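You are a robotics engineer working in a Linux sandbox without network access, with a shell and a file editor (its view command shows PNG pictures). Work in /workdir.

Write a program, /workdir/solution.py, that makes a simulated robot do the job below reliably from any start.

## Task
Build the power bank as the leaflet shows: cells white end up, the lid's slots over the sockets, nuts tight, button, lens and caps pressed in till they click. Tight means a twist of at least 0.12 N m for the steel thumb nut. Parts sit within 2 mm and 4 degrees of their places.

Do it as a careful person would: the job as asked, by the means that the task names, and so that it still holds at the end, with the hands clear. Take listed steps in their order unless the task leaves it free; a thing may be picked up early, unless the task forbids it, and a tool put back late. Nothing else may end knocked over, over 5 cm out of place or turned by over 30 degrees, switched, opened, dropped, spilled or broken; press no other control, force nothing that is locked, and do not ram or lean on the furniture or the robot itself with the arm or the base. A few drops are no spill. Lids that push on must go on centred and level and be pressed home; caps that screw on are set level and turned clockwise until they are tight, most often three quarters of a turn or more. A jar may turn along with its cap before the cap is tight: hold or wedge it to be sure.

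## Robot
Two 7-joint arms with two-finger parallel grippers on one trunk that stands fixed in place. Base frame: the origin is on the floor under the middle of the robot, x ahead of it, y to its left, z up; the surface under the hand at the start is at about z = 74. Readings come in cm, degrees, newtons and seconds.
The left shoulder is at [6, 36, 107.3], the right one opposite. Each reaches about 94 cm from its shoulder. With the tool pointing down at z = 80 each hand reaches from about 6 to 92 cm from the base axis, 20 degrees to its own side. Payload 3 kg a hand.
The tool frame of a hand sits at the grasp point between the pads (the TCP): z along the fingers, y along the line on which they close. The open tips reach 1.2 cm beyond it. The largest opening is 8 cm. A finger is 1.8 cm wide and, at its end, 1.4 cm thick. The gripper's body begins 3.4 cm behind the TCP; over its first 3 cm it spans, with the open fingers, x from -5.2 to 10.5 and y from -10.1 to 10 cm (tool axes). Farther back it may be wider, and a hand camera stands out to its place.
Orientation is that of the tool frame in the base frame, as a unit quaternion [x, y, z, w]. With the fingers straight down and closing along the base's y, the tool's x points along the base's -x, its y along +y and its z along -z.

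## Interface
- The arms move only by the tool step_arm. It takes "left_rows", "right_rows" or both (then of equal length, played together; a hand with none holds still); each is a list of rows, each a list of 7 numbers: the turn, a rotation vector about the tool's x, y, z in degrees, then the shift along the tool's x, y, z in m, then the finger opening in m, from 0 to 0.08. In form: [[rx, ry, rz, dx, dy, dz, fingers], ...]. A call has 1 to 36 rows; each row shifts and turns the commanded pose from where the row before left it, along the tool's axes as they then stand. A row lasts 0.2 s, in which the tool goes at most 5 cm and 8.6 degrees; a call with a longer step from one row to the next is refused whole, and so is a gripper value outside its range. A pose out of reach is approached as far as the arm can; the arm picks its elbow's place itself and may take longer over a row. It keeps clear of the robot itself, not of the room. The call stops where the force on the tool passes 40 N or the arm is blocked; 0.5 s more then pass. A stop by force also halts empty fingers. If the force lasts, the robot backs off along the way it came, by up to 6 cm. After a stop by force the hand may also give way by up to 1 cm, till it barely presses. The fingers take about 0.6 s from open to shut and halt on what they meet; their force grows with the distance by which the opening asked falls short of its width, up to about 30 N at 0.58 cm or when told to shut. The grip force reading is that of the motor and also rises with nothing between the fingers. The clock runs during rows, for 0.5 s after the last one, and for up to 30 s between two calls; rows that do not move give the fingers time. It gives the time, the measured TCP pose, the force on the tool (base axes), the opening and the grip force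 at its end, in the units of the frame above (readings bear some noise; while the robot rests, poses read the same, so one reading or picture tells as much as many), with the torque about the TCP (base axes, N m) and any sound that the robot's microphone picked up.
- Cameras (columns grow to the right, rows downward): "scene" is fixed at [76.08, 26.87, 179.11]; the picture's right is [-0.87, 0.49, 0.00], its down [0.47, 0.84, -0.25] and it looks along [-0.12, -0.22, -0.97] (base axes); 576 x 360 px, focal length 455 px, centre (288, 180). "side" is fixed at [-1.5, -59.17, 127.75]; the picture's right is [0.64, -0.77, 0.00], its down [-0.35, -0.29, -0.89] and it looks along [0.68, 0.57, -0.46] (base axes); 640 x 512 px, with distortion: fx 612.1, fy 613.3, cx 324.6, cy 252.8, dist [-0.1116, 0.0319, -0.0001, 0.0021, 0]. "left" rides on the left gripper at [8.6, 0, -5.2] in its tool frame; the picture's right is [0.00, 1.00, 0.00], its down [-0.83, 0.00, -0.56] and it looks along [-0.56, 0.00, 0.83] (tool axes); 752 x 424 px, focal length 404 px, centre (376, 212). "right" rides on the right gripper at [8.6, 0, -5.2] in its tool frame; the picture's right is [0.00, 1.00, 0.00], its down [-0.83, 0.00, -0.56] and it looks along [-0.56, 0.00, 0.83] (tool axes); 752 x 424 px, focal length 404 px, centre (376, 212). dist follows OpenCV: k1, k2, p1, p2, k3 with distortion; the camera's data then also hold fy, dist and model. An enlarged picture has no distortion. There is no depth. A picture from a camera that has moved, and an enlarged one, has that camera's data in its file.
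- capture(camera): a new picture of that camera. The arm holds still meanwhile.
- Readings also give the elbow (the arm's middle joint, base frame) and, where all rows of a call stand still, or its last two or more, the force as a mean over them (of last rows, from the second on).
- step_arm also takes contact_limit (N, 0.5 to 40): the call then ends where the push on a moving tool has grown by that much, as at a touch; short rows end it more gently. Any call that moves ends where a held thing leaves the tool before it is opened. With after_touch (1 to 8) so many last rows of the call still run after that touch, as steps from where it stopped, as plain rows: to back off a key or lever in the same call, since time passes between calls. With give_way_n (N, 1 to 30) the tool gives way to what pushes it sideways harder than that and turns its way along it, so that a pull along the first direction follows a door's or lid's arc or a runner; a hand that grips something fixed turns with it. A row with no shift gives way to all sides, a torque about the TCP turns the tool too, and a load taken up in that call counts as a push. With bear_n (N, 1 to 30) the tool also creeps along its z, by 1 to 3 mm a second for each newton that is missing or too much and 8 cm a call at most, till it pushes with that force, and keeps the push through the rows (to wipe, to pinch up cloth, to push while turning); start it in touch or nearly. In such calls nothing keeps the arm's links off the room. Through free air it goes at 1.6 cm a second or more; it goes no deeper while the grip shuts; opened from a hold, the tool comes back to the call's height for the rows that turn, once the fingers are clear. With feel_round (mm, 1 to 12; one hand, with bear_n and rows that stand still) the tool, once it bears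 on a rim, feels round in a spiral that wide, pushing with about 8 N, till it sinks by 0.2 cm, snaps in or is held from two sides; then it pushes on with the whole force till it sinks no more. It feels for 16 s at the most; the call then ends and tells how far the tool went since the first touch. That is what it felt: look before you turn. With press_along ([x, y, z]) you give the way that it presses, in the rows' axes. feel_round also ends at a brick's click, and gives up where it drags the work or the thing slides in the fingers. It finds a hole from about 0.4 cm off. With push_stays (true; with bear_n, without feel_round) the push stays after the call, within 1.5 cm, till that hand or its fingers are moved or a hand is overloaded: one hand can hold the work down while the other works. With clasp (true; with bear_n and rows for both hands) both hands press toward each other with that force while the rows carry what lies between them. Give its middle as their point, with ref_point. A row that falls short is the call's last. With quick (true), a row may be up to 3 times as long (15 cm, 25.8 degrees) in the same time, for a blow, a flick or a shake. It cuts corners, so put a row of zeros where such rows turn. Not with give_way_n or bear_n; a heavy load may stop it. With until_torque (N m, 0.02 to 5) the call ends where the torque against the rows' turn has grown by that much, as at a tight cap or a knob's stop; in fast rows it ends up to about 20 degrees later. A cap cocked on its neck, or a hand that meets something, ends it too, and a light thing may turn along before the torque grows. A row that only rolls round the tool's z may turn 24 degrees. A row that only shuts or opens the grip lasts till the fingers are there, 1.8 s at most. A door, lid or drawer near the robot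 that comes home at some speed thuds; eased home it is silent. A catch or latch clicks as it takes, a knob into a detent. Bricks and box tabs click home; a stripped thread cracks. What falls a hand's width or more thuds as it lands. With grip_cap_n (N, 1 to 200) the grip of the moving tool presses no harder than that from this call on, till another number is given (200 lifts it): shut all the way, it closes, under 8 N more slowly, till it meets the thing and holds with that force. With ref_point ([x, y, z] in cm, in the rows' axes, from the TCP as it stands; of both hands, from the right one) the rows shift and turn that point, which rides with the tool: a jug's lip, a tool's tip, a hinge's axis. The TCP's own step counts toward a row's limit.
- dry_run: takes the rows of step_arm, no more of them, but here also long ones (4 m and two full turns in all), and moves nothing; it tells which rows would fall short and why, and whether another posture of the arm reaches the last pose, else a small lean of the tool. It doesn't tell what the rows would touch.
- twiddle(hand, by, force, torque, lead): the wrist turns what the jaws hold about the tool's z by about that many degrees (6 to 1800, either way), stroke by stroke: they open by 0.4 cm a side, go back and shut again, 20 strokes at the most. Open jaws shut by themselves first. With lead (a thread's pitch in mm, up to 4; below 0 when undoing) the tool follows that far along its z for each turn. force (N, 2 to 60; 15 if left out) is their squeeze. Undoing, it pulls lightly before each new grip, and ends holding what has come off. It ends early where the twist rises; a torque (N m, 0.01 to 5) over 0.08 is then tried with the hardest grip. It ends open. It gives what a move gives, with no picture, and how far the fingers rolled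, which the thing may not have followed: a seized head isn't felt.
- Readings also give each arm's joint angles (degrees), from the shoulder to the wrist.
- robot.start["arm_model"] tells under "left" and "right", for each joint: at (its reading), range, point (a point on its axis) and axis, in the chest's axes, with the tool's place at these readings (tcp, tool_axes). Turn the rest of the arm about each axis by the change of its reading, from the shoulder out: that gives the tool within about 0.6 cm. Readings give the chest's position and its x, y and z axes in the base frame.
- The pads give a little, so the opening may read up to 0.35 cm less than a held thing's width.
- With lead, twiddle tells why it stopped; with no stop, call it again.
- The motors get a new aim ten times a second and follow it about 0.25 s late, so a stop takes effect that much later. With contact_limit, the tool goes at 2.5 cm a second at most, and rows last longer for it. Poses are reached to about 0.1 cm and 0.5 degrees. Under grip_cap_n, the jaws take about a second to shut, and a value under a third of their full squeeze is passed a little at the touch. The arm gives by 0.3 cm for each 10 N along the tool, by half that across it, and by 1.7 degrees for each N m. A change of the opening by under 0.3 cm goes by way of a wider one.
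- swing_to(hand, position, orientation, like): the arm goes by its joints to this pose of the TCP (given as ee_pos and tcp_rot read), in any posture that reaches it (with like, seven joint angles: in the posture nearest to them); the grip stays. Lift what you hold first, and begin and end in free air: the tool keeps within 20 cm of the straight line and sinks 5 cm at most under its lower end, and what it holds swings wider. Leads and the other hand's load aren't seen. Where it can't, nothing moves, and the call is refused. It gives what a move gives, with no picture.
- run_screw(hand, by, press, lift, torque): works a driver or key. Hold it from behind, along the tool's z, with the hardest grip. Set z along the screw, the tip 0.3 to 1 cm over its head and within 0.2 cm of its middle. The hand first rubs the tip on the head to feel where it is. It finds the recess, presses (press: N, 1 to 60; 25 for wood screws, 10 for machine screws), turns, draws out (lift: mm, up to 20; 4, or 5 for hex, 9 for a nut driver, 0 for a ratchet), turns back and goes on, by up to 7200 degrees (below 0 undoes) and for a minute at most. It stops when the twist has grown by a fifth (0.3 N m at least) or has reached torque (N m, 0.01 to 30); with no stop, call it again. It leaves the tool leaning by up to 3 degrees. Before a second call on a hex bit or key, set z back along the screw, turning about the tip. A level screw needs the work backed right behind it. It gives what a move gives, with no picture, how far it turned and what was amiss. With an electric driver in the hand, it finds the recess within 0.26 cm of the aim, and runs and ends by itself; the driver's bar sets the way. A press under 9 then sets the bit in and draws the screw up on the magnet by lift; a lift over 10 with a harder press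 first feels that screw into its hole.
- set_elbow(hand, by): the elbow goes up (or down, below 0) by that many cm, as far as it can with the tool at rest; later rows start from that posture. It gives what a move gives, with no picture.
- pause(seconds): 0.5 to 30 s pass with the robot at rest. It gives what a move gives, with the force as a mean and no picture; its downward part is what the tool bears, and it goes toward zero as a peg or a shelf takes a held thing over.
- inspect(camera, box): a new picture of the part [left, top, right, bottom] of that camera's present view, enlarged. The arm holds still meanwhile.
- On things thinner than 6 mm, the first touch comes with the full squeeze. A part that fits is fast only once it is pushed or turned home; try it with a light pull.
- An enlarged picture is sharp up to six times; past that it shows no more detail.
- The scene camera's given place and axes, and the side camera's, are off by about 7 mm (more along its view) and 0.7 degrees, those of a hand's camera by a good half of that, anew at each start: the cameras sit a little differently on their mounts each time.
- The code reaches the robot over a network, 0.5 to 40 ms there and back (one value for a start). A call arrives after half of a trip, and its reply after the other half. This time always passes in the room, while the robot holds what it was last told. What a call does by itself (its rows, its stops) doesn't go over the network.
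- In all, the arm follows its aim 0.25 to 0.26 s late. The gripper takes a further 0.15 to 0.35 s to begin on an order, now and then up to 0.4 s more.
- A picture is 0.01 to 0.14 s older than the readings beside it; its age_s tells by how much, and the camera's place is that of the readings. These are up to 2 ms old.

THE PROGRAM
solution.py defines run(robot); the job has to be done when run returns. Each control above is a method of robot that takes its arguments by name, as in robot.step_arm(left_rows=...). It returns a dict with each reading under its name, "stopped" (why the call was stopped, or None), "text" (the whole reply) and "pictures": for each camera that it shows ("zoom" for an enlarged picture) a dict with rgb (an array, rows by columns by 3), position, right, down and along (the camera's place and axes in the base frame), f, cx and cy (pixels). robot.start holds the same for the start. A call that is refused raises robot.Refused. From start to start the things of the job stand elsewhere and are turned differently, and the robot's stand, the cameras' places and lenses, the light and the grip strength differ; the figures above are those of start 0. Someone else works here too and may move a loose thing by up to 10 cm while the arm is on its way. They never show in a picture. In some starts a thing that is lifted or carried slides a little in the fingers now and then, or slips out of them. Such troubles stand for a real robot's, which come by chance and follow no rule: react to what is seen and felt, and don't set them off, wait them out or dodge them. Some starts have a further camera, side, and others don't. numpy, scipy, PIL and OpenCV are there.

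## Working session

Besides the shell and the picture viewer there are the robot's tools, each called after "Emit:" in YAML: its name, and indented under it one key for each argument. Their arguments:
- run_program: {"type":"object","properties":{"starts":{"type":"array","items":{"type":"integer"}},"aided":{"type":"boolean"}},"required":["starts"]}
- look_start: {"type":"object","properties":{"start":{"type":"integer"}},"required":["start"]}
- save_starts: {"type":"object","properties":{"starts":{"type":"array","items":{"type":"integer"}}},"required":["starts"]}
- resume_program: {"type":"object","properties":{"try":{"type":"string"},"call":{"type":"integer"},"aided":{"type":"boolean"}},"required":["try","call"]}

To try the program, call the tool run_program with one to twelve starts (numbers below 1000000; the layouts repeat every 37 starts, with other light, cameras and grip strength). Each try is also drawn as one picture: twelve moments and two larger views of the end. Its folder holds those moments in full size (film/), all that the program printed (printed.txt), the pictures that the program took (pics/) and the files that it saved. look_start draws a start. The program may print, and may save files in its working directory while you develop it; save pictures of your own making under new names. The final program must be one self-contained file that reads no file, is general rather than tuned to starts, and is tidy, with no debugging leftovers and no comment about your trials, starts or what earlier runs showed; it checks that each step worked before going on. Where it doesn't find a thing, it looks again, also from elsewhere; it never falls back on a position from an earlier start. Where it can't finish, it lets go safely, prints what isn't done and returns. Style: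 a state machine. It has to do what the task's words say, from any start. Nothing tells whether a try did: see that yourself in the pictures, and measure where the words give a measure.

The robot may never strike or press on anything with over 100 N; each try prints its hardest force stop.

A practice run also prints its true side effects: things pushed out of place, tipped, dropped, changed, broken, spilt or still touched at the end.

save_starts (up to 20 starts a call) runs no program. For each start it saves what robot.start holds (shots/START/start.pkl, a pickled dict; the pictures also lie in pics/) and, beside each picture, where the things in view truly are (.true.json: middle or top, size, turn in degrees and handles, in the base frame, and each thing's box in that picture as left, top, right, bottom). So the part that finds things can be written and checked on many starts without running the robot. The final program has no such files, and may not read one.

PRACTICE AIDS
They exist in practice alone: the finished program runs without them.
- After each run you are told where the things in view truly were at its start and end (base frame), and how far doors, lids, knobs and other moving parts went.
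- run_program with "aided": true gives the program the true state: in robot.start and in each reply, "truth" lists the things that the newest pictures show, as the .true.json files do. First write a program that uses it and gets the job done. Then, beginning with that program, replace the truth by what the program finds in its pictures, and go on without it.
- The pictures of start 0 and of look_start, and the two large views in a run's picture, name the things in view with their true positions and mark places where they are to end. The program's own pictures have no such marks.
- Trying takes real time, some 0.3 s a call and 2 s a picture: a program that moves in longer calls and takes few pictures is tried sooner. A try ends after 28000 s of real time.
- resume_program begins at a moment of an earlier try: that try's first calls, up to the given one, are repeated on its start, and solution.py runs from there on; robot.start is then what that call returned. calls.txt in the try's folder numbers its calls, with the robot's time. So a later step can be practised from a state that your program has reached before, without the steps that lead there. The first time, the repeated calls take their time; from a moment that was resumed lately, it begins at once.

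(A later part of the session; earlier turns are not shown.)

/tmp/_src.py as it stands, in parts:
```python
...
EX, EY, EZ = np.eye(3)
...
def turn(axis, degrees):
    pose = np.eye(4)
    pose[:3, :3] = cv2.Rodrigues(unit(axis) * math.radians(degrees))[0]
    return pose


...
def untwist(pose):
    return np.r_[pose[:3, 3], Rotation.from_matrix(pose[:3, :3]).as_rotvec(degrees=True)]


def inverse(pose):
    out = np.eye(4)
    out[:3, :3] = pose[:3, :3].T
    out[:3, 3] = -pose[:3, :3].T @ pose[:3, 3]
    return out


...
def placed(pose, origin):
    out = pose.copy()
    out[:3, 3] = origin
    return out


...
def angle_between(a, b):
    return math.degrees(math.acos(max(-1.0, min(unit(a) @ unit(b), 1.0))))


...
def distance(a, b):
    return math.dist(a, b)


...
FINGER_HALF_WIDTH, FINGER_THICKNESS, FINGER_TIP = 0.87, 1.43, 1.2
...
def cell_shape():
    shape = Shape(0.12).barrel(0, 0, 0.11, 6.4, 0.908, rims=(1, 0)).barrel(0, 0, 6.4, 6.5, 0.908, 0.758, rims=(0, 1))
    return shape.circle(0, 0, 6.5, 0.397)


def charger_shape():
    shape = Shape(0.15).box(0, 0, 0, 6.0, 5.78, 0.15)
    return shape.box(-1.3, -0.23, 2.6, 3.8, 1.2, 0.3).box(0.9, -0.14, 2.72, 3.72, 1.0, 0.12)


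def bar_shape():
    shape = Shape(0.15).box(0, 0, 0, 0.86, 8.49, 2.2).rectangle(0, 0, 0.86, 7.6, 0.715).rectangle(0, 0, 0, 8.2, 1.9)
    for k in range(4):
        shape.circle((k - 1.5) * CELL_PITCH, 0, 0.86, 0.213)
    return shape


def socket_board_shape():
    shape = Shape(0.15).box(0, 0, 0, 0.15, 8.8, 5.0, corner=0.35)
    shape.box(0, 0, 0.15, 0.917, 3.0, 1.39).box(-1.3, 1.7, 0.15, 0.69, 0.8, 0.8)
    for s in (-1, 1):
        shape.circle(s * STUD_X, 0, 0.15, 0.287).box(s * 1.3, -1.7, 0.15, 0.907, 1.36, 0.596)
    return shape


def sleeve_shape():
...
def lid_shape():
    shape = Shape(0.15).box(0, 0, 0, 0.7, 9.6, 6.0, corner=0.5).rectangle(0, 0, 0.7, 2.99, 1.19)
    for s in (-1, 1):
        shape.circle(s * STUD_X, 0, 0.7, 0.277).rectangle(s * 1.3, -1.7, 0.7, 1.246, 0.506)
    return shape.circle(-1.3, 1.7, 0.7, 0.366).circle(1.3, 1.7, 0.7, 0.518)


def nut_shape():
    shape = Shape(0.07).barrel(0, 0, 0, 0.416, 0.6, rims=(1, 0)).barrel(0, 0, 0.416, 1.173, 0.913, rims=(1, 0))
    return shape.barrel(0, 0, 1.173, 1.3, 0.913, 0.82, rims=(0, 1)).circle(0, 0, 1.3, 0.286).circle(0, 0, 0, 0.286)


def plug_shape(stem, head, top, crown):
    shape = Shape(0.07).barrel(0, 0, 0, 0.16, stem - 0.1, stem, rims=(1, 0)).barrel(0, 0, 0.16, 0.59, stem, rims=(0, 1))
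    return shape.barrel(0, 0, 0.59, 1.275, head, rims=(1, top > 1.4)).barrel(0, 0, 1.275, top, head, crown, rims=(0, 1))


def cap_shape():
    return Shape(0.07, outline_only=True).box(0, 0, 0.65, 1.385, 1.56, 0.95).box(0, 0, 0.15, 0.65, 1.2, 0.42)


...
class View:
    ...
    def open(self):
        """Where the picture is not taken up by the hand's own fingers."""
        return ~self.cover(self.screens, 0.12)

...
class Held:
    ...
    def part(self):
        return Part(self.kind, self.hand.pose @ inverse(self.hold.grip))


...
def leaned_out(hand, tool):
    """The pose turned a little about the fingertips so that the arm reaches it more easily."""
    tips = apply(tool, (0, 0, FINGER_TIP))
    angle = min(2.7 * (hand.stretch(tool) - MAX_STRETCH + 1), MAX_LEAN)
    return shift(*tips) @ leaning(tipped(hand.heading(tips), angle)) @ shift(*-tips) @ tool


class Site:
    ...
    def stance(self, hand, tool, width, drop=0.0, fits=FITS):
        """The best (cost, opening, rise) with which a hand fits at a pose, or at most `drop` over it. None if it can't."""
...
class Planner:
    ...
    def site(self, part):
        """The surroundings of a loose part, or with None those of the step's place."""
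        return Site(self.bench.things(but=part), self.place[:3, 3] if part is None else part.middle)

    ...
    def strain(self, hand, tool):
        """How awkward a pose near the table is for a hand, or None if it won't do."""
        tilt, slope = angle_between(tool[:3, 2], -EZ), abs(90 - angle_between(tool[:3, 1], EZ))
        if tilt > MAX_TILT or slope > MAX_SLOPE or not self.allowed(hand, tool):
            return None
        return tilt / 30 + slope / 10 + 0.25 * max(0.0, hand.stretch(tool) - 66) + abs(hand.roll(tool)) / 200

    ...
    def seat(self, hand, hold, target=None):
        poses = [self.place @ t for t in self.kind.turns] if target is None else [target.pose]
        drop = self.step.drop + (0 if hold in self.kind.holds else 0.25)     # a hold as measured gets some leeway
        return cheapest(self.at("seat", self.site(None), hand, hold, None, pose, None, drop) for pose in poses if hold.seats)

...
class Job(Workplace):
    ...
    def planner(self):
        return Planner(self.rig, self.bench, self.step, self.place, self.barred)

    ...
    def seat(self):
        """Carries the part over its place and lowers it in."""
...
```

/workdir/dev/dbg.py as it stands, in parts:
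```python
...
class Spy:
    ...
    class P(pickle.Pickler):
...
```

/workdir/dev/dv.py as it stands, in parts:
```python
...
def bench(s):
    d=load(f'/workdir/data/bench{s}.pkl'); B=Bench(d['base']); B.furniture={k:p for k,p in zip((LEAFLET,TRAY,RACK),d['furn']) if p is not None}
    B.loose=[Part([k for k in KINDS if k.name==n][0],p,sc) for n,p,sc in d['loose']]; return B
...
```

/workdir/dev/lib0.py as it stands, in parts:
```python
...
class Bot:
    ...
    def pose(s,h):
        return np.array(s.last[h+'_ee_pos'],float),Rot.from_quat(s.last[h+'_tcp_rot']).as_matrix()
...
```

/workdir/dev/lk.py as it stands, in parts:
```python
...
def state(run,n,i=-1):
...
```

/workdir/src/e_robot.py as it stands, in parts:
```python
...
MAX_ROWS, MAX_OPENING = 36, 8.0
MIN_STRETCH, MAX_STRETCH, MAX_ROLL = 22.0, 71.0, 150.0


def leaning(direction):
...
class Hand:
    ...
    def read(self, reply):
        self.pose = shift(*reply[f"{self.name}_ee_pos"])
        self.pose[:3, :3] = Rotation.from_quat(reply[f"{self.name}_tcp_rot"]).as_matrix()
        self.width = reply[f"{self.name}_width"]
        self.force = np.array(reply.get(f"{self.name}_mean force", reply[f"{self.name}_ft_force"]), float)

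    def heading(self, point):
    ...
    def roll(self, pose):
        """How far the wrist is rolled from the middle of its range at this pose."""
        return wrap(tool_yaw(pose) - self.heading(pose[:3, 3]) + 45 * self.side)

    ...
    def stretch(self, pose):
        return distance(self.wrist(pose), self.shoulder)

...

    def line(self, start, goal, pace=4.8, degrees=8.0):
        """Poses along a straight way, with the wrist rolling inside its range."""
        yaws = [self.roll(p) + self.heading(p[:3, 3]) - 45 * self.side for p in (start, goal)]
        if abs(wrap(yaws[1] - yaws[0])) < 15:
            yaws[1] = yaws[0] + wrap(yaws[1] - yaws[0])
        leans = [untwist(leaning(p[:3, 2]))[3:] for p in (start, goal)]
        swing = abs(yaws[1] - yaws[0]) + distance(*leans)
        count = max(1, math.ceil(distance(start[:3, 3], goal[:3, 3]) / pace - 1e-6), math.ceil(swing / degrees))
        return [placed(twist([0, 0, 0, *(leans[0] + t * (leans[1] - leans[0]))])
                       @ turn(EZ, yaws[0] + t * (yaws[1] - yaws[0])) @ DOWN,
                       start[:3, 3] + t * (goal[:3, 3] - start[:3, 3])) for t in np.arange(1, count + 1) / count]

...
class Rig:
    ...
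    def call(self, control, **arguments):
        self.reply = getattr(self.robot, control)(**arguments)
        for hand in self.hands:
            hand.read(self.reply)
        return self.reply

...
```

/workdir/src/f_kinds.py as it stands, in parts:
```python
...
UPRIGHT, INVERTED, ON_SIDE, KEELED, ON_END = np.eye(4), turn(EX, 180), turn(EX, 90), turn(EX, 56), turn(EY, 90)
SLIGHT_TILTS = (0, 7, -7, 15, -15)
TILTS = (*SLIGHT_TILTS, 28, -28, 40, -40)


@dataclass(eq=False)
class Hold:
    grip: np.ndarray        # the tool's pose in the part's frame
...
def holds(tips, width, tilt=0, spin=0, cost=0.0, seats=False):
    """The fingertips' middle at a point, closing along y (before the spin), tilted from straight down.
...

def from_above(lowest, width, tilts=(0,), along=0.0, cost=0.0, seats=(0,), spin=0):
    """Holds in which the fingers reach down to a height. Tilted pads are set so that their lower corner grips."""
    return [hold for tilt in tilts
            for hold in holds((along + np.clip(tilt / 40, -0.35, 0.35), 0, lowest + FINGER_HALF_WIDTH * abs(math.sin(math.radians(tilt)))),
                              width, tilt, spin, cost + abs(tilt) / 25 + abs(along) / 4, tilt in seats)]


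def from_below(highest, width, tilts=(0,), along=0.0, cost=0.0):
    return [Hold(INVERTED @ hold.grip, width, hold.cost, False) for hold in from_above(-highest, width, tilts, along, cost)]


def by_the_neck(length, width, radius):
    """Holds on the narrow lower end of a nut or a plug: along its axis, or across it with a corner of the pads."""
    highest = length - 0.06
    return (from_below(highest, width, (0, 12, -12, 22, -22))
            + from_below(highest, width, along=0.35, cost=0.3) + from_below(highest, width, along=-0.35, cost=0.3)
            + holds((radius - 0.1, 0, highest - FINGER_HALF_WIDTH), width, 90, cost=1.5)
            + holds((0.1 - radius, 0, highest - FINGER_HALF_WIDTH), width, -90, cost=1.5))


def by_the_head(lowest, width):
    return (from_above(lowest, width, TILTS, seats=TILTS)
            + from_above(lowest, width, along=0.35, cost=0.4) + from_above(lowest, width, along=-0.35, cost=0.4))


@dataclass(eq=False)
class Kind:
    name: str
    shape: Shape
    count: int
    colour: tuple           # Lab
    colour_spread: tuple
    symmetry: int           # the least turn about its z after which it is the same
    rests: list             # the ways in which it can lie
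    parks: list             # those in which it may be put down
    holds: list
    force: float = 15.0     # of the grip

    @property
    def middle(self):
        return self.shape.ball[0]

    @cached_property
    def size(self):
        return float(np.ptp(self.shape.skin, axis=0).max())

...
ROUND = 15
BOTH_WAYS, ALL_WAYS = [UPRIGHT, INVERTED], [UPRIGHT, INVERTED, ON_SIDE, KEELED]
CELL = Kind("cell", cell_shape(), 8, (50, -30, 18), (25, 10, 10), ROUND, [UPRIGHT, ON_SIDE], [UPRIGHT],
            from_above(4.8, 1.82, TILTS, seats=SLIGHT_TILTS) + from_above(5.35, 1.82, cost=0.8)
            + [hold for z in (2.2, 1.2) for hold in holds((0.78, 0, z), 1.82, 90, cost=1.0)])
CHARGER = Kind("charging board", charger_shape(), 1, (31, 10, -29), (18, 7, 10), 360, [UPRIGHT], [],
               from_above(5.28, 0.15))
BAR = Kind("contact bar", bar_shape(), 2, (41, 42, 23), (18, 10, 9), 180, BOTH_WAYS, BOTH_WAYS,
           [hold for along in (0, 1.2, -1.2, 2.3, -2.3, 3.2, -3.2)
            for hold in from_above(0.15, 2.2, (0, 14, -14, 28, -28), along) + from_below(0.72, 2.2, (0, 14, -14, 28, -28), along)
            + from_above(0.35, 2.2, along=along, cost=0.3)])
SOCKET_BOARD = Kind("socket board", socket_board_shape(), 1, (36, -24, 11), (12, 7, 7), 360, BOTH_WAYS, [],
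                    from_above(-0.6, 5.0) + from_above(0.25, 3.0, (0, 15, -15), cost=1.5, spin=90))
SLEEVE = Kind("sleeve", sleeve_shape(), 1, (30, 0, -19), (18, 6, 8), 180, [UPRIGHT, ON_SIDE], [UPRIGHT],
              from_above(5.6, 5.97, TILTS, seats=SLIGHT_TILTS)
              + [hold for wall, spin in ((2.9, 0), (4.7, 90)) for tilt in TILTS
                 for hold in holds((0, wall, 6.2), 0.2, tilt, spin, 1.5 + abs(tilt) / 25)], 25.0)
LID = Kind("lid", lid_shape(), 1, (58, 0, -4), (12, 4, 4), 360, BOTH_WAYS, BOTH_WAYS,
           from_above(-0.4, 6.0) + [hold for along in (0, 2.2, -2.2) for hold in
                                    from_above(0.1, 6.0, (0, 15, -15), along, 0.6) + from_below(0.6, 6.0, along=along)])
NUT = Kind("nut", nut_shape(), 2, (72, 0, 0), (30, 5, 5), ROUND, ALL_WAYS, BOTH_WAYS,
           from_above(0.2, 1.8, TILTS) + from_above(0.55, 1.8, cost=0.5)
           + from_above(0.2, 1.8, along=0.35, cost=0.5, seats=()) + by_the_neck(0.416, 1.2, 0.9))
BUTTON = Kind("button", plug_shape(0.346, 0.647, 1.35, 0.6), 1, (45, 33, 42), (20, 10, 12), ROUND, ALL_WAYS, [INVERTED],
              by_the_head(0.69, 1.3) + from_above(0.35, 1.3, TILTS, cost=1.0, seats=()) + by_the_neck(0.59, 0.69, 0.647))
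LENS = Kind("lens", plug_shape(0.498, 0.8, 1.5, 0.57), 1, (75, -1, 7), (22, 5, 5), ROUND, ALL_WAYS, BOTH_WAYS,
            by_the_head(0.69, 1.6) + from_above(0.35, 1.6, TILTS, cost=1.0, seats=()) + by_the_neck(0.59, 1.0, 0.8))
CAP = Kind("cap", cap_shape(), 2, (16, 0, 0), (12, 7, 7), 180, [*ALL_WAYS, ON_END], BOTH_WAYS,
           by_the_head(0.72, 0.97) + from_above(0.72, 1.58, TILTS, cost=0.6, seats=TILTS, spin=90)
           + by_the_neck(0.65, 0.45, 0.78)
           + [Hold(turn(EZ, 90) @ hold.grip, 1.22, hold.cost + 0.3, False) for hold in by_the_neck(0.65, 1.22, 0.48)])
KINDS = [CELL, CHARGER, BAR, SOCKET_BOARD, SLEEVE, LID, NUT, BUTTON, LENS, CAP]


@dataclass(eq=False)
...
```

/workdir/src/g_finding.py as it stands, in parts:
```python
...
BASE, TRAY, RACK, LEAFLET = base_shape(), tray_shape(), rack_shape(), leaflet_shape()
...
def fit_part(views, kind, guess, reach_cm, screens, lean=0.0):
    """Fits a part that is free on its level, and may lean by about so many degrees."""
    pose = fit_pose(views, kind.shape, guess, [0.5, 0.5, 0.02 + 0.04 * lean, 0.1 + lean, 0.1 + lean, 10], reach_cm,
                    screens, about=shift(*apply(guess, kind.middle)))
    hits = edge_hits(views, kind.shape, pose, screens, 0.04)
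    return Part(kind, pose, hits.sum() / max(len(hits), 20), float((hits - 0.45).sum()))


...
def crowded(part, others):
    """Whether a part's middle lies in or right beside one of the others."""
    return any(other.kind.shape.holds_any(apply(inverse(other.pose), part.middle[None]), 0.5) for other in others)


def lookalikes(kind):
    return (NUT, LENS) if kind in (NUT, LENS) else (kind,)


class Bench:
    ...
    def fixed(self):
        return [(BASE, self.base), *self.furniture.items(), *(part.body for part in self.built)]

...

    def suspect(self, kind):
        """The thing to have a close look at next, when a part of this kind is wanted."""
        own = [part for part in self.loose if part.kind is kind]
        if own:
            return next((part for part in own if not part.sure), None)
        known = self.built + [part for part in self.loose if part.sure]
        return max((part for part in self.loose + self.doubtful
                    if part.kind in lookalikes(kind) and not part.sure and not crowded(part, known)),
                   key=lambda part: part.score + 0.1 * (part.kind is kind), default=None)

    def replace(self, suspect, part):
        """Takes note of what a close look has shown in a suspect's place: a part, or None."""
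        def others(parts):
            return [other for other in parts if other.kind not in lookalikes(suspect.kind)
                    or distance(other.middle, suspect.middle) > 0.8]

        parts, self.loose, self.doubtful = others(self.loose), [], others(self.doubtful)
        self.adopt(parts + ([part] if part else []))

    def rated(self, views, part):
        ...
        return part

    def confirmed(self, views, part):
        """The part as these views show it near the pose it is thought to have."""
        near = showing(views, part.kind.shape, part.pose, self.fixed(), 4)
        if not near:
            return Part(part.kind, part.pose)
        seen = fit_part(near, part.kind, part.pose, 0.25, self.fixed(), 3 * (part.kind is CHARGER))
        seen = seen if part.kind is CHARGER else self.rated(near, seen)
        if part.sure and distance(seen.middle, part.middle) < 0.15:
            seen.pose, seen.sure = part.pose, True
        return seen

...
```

View /workdir/v/a.png

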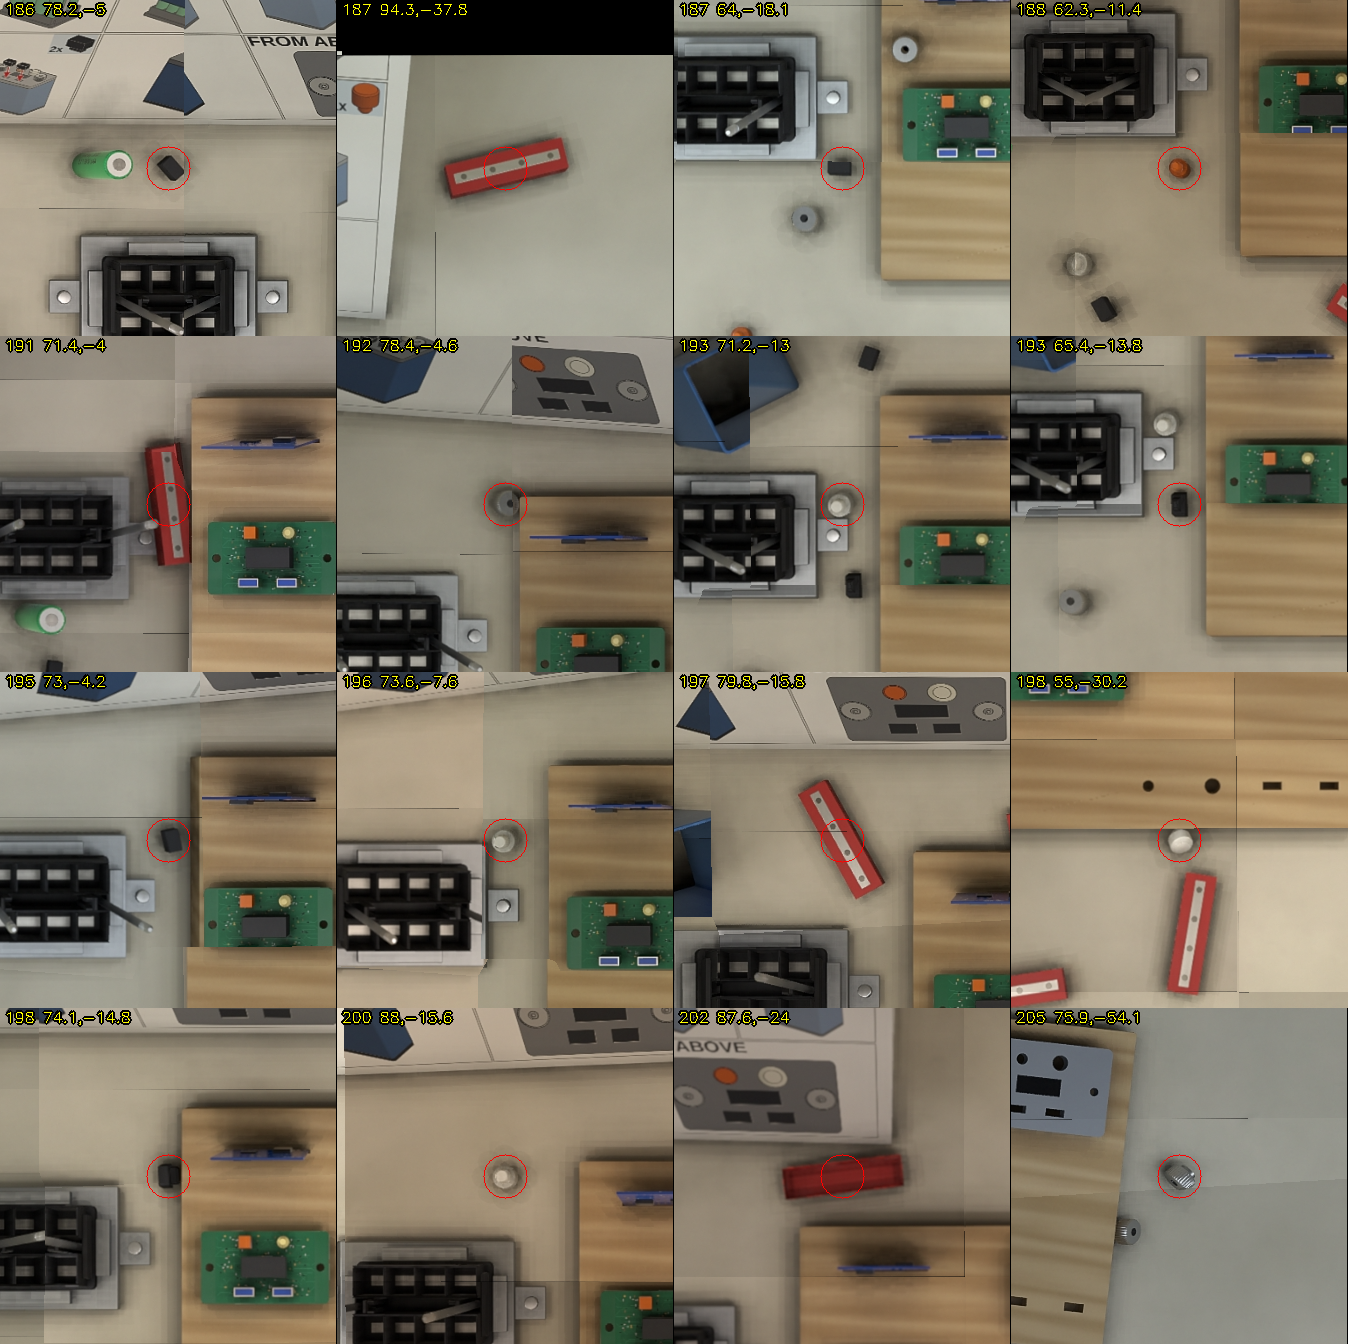

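```bash
cd /workdir; cp -r src backup/src_$(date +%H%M); python3 - <<'EOF'
def sub(p,a,b,n=1):
    s=open(p).read(); assert a in s,(p,a); open(p,'w').write(s.replace(a,b) if n==0 else s.replace(a,b,n))
p='src/e_robot.py'
sub(p,'''MIN_STRETCH, MAX_STRETCH, MAX_ROLL = 22.0, 71.0, 150.0
''','''MIN_STRETCH, MAX_STRETCH, MAX_ROLL = 22.0, 71.0, 150.0
UPPER_ARM, FOREARM = 32.66, 39.28
''')
sub(p,'''        self.width = reply[f"{self.name}_width"]
        self.force = np.array(reply.get(f"{self.name}_mean force", reply[f"{self.name}_ft_force"]), float)
''','''        self.width = reply[f"{self.name}_width"]
        self.joints = reply[f"{self.name}_joint angles"]
''')
sub(p,'''    def line(self, start''','''    def posture(self, pose):
        """About the joint angles that put the tool at this pose with the elbow upright."""
        def corner(a, b, opposite):
            return math.degrees(math.acos(np.clip((a * a + b * b - opposite * opposite) / (2 * a * b), -1, 1)))

        wrist, span = self.wrist(pose), self.stretch(pose)
        heading = self.heading(wrist)
        shoulder = angle_between(wrist - self.shoulder, EZ) - corner(UPPER_ARM, span, FOREARM) - 14.6
        elbow = 206.8 - corner(UPPER_ARM, FOREARM, span)
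        lean = 90 - angle_between(pose[:3, 2], turn(EZ, heading)[:3, 0])
        return [-self.side * heading, shoulder, 0.0, elbow, 0.0, 180 - shoulder - elbow - lean, self.side * self.roll(pose) - 45]

    def may_tangle(self, poses):
        """Whether the shoulder is wound up, or would wind up on this way, as it does where the upper arm is upright."""
        tilts = [self.joints[1], *(self.posture(pose)[1] for pose in poses)]
        return abs(self.joints[2]) > 65 or (min(tilts) < 8 and distance(poses[0][:2, 3], poses[-1][:2, 3]) > 6)

    def swing(self, goal):
        """Goes to the goal by the joints, into a plain posture. Returns why it was stopped, or None."""
        reply = self.rig.call("swing_to", hand=self.name, position=goal[:3, 3].tolist(), like=self.posture(goal),
                              orientation=Rotation.from_matrix(goal[:3, :3]).as_quat().tolist())
        self.aim = self.pose if reply["stopped"] else goal
        return reply["stopped"]

    def line(self, start''')

p='src/f_kinds.py'
s=open(p).read()
a=s.index('def from_above('); b=s.index('@dataclass(eq=False)\nclass Kind')
s=s[:a]+'''def from_above(lowest, width, tilts=(0,), along=0.0, cost=0.0, seats=(0,), spin=0):
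    """Holds in which the fingers reach down to a height. Tilted pads are set so that their lower corner grips."""
    found = []
    for tilt in tilts:
        angle = abs(tilt)
        corner = FINGER_HALF_WIDTH * math.cos(math.radians(angle))
        forward = min(0.015 * angle, corner) if angle <= 45 else corner + 0.45 * (angle - 45) / 45
        found += holds((along + math.copysign(forward, tilt), 0, lowest + FINGER_HALF_WIDTH * math.sin(math.radians(angle))),
                       width, tilt, spin, cost + min(angle, 45) / 25 + abs(along) / 4, tilt in seats)
    return found


def from_below(highest, width, tilts=(0,), along=0.0, cost=0.0, spin=0):
    return [Hold(INVERTED @ hold.grip, width, hold.cost, False)
            for hold in from_above(-highest, width, tilts, along, cost, spin=spin)]


def by_the_neck(length, width, cost=0.0, spin=0):
    """Holds on the narrow lower end of a nut or a plug."""
    return [hold for tilts, along in ((TILTS + STEEP_TILTS, 0), ((0,), 0.35), ((0,), -0.35))
            for hold in from_below(length - 0.06, width, tilts, along, cost + abs(along) / 2, spin)]


def by_the_head(lowest, width, seats=TILTS, cost=0.0, spin=0):
    return [hold for tilts, along in ((TILTS + STEEP_TILTS, 0), ((0,), 0.35), ((0,), -0.35))
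            for hold in from_above(lowest, width, tilts, along, cost + abs(along), seats, spin)]


'''+s[b:]
s=s.replace("TILTS = (*SLIGHT_TILTS, 28, -28, 40, -40)","TILTS = (*SLIGHT_TILTS, 28, -28, 40, -40)\nSTEEP_TILTS = (56, -56, 72, -72, 90, -90)")
a=s.index('CELL = Kind('); b=s.index('KINDS = [')
s=s[:a]+'''CELL = Kind("cell", cell_shape(), 8, (50, -30, 18), (25, 10, 10), ROUND, [UPRIGHT, ON_SIDE], [UPRIGHT],
            from_above(4.8, 1.82, (*TILTS, 50, -50), seats=SLIGHT_TILTS) + from_above(5.35, 1.82, cost=0.8)
            + [hold for z in (1.0, 2.2, 3.2, 4.6) for slant in (0, 15, -15, 30, -30)
               for hold in holds((0.78 - FINGER_HALF_WIDTH * math.sin(math.radians(abs(slant))), 0, z), 1.82, 90 + slant,
                                 cost=1.0 + abs(z - 3) / 5)])
CHARGER = Kind("charging board", charger_shape(), 1, (31, 10, -29), (18, 7, 10), 360, [UPRIGHT], [],
               from_above(5.28, 0.15))
BAR = Kind("contact bar", bar_shape(), 2, (41, 42, 23), (18, 10, 9), 180, BOTH_WAYS, BOTH_WAYS,
           [hold for along in (0, 1.2, -1.2, 2.3, -2.3, 3.2, -3.2) for tilts in [(0, 14, -14, 28, -28)]
            for hold in from_above(0.15, 2.2, tilts, along) + from_below(0.72, 2.2, tilts, along)
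            + from_above(0.35, 2.2, along=along, cost=0.3)])
SOCKET_BOARD = Kind("socket board", socket_board_shape(), 1, (36, -24, 11), (12, 7, 7), 360, BOTH_WAYS, [],
                    from_above(-0.6, 5.0) + from_above(0.3, 3.0, (0, 15, -15), cost=1.5, spin=90)
                    + [hold for along in (2.3, -2.3) for hold in from_below(0.6, 5.0, (0, 15, -15), along)])
SLEEVE = Kind("sleeve", sleeve_shape(), 1, (30, 0, -19), (18, 6, 8), 180, [UPRIGHT, ON_SIDE], [UPRIGHT],
              from_above(5.6, 5.97, TILTS, seats=SLIGHT_TILTS)
              + [hold for wall, spin in ((2.9, 0), (4.7, 90)) for tilt in TILTS
                 for hold in holds((0, wall, 6.2), 0.2, tilt, spin, 1.5 + abs(tilt) / 25)])
LID = Kind("lid", lid_shape(), 1, (58, 0, -4), (12, 4, 4), 360, BOTH_WAYS, BOTH_WAYS,
           from_above(-0.4, 6.0) + [hold for along in (0, 2.2, -2.2) for hold in
                                    from_above(0.12, 6.0, (0, 15, -15), along, 0.6) + from_below(0.58, 6.0, along=along)])
NUT = Kind("nut", nut_shape(), 2, (72, 0, 0), (30, 5, 5), ROUND, ALL_WAYS, BOTH_WAYS,
           from_above(0.2, 1.8, TILTS) + from_above(0.55, 1.8, cost=0.3) + by_the_head(0.55, 1.8, (), 0.5)
           + by_the_neck(0.416, 1.2))
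BUTTON = Kind("button", plug_shape(0.346, 0.647, 1.35, 0.6), 1, (45, 33, 42), (20, 10, 12), ROUND, ALL_WAYS, [INVERTED],
              by_the_head(0.69, 1.3) + by_the_neck(0.59, 0.69))
LENS = Kind("lens", plug_shape(0.498, 0.8, 1.5, 0.57), 1, (75, -1, 7), (22, 5, 5), ROUND, ALL_WAYS, BOTH_WAYS,
            by_the_head(0.69, 1.6) + by_the_neck(0.59, 1.0))
CAP = Kind("cap", cap_shape(), 2, (16, 0, 0), (12, 7, 7), 180, [*ALL_WAYS, ON_END], BOTH_WAYS,
           by_the_head(0.72, 0.97) + by_the_head(0.72, 1.58, cost=0.6, spin=90)
           + by_the_neck(0.65, 0.45) + by_the_neck(0.65, 1.22, 0.3, 90))
'''+s[b:]
s=s.replace("    force: float = 15.0     # of the grip\n","")
s=s.replace("    parks: list             # those in which it may be put down","    parks: list             # those in which it stays when it is put down")
open(p,'w').write(s)

p='src/g_finding.py'
s=open(p).read()
a=s.index('    def suspect('); b=s.index('    def replace(')
s=s[:a]+'''    def suspect(self):
        """The thing to have a close look at next, if there is one."""
        known = self.built + [part for part in self.loose if part.sure]
        unsure = [part for part in self.loose if not part.sure]
        spare = [part for part in self.doubtful if any(map(self.missing, lookalikes(part.kind))) and not crowded(part, known)]
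        return max(unsure or spare, key=lambda part: part.score, default=None)

'''+s[b:]
s=s.replace('''        seen = seen if part.kind is CHARGER else self.rated(near, seen)
''','''        if part.kind is CHARGER:
            seen = fit_part(near, CHARGER, placed(seen.pose, (*seen.pose[:2, 3], part.pose[2, 3])), 0.1, self.fixed(), 0.5)
            seen.pose[2, 3] = part.pose[2, 3]
        else:
            seen = self.rated(near, seen)
''')
open(p,'w').write(s)
EOF
cat > /tmp/t.py <<'EOF'
exec(open('/workdir/dev/lk.py').read())
print([(k.name,len(k.holds)) for k in KINDS])
J=state('038_start206',298); P=J.planner(); c=[p for p in J.bench.loose if p.kind is CHARGER][0]; print(c.pose, J.barred)
for h in J.rig.hands:
  for hold in CHARGER.holds:
    t=c.pose@hold.grip; t2=leaned_out(h,t); print(h.name,h.stretch(t),h.stretch(t2),h.roll(t),P.strain(h,t2),P.site(c).stance(h,t2,.15),P.seat(h,hold))
for h in J.rig.hands: print(np.round(h.posture(h.pose)),h.pose[:3,3])
import pickle
for s in range(185,209):
    try: B=bench(s)
    except: continue
    c=[p for p in B.loose if p.kind is CHARGER][0]; print(s,untwist(inverse(B.furniture[TRAY])@c.pose).round(2),end=';')
EOF
python3 /tmp/t.py; dev/lg 038_start209 33 60 | head -30
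```

```text
[('cell', 64), ('charging board', 2), ('contact bar', 154), ('socket board', 20), ('sleeve', 54), ('lid', 26), ('nut', 88), ('button', 68), ('lens', 68), ('cap', 136)]
[[  0.002   0.998   0.062  86.005]
 [ -1.      0.002  -0.001 -27.02 ]
 [ -0.001  -0.062   0.998  74.367]
 [  0.      0.      0.      1.   ]] []
left 94.56023668216604 91.9622530876515 -6.797277698833398 None (0.0, 1.5499999999999998, 0.0) None
left 94.56023668216604 91.9622530876515 173.2027223011666 None (0.0, 1.5499999999999998, 0.0) None
right 73.59463011033185 71.00057198815959 -141.25518134928387 None (0.0, 1.5499999999999998, 0.0) None
right 73.59463011033185 71.00057198815959 38.74481865071613 None (0.0, 1.5499999999999998, 0.0) Move(name='seat', cost=np.float64(4.151910631957567), hand=<__main__.Hand object at 0x7f0c7715a0d0>, tool=array([[  0.001,  -1.   ,  -0.001,  79.005],
       [ -1.   ,  -0.001,   0.   , -10.014],
       [ -0.   ,   0.001,  -1.   ,  81.537],
       [  0.   ,   0.   ,   0.   ,   1.   ]]), opening=1.5499999999999998, part=Part(kind=Kind(name='charging board', shape=<__main__.Shape object at 0x7f0c5d3ff890>, count=1, colour=(31, 10, -29), colour_spread=(18, 7, 10), symmetry=360, rests=[array([[1., 0., 0., 0.],
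       [0., 1., 0., 0.],
       [0., 0., 1., 0.],
       [0., 0., 0., 1.]])], parks=[], holds=[Hold(grip=array([[-1.  ,  0.  ,  0.  ,  0.  ],
       [ 0.  ,  1.  ,  0.  ,  0.  ],
       [ 0.  ,  0.  , -1.  ,  6.48],
       [ 0.  ,  0.  ,  0.  ,  1.  ]]), width=0.15, cost=0.0, seats=True), Hold(grip=array([[ 1.  ,  0.  ,  0.  ,  0.  ],
       [ 0.  , -1.  ,  0.  ,  0.  ],
       [ 0.  ,  0.  , -1.  ,  6.48],
       [ 0.  ,  0.  ,  0.  ,  1.  ]]), width=0.15, cost=0.0, seats=True)]), pose=array([[  0.001,   1.   ,   0.001,  79.002],
       [ -1.   ,   0.001,  -0.   , -10.013],
       [ -0.   ,  -0.001,   1.   ,  75.057],
       [  0.   ,   0.   ,   0.   ,   1.   ]]), score=0.0, evidence=0.0, sure=False), result=None, rise=np.float64(1.3202074656658795))
[ -7. -33.   0. 149.   0.  64.  -7.] [ 42.08  40.14 108.01]
[ 19.  51.   0.  72.   0.  57. -56.] [ 77.3  -11.13  86.86]
185 [-7.51  8.49  0.43 -3.37 -0.04  0.1 ];186 [-7.46  8.5   0.36 -3.58 -0.53  0.35];187 [-7.48  8.49  0.45 -3.7   0.04  0.01];188 [-7.55  8.49  0.41 -3.47  0.38 -0.15];189 [-7.53  8.51  0.43 -3.28  0.14 -0.08];190 [-7.5   8.53  0.49 -2.85  0.1   0.1 ];191 [-7.54  8.52  0.32 -3.2   0.16  0.01];192 [-7.5   8.5   0.42 -3.13  0.33  0.14];193 [-7.51  8.44  0.44 -3.7   0.25 -0.85];194 [-7.48  8.53  0.45 -3.17  0.01  0.21];195 [-7.53  8.5   0.38 -3.32  0.28  0.01];196 [-7.5   8.47  0.3  -3.41  0.25  0.  ];197 [-7.5   8.55  0.37 -2.86 -0.07  0.16];198 [-7.49  8.49  0.35 -3.41 -0.05  0.11];199 [-7.48  8.56  0.43 -3.38 -0.22  0.03];200 [-7.49  8.42  0.49 -4.11 -0.07 -0.05];201 [-7.47  8.53  0.34 -3.24 -0.15  0.47];202 [-7.49  8.52  0.41 -2.9  -0.16 -0.03];203 [-7.48  8.49  0.39 -3.47 -0.14  0.  ];204 [-7.47  8.5   0.3  -3.19 -0.19  0.12];205 [-7.5   8.46  0.45 -3.28 -0.05  0.3 ];206 [-7.5   8.48  0.38 -3.59  0.05  0.06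];207 [-7.51  8.53  0.44 -3.08 -0.18  0.08];208 [-7.53  8.5   0.41 -3.29  0.06  0.11];== #33 11s cpu1 calibrate cell(0)
 #34 21s step R31 42.01,-39.90,33.96 err[0.01 0.1 -0.04] F[-0.3 -0.3 0.1] w8.0 q12,-35,-17,150,-11,65,3 
 #35 23s step L8 72.38,-5.47,21.28 err[-0.2 -0.14 0.02] F[0.2 -0.4 -0.2] w3.99 q41,41,-9,83,-15,39,-130 
 #37 27s step L16 73.59,-3.73,19.99 err[0.04 -0.04 -0.09] F[-0.2 0.1 -0.1] w3.99 q36,55,-12,53,10,72,-63 
 #39 30s step L14 66.40,0.82,20.81 err[-0.03 0.06 -0.09] F[-0.2 -0.1 0.1] w3.99 q55,37,-31,89,21,60,18 
 #41 32s step L6 57.23,-10.44,19.32 err[0.03 -0.2 -0.13] F[-0.4 -0.3 0.5] w3.99 q80,35,-40,106,10,32,41 
 #43 34s step L11 68.53,-14.66,19.97 err[-0.38 0.21 -0.11] F[0.2 -0.8 -0.2] w3.99 q46,72,-30,25,28,86,78 left hand out of reach, approached as far as the arm can: row 9 (row 9: the arm is stretched; short by 0.
 #46 40s step L18 42.86,40.63,33.41 err[0.86 0.63 -0.59] F[-0.4 0.7 0.1] w3.99 q42,-45,-43,148,-31,70,18 
 #47 46s step R27 72.64,-15.14,21.30 err[0.06 0.02 0.04] F[0.5 0.4 0. ] w4.01 q32,26,-15,110,-8,24,-148 
 #49 49s step R16 73.61,-16.75,20.12 err[0.07 0.04 0.04] F[-0. -0.1 0. ] w4.01 q34,37,-22,88,15,58,-83 
 #51 53s step R14 66.49,-21.14,20.89 err[0.06 0.1 -0.01] F[-0.2 0.1 0.3] w4.01 q52,27,-42,109,22,52,-1 
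 #53 54s step R6 57.12,-10.16,19.20 err[-0.08 0.08 -0.25] F[-0.1 0.6 0.2] w4.01 q82,17,-52,135,9,17,24 
 #55 57s step R11 68.92,-5.53,20.08 err[0. 0.08 0. ] F[0.5 0. 0.4] w4.01 q58,42,-42,88,30,62,54 
!! SETBACK the cameras don't agree on the base
== #57 57s cpu5 recover cell(0)
== #57 57s cpu5 survey cell(0)
 #58 66s step L36 35.21,26.91,36.41 err[0.45 0.92 -0.39] F[-0.3 -0.5 -1. ] w7.98 q68,-86,-35,171,-66,77,-116 R36 35.89,-21.54,36.74 err[0.09 -0.03 -0.04] F[0.4 0.2 -0.1] w7.99 q69,-68,-30,166,-60,67,-102 
 #59 67s step L3 35.21,26.91,36.41 err[0.45 0.92 -0.39] F[-0.2 0.2 0. ] w7.98 q68,-86,-35,171,-66,77,-116 R3 34.90,-22.02,36.80 err[0.14 -0.01 0. ] F[-0. 0. -0.3] w7.99 q69,-72,-29,168,-60,69,-109 
```

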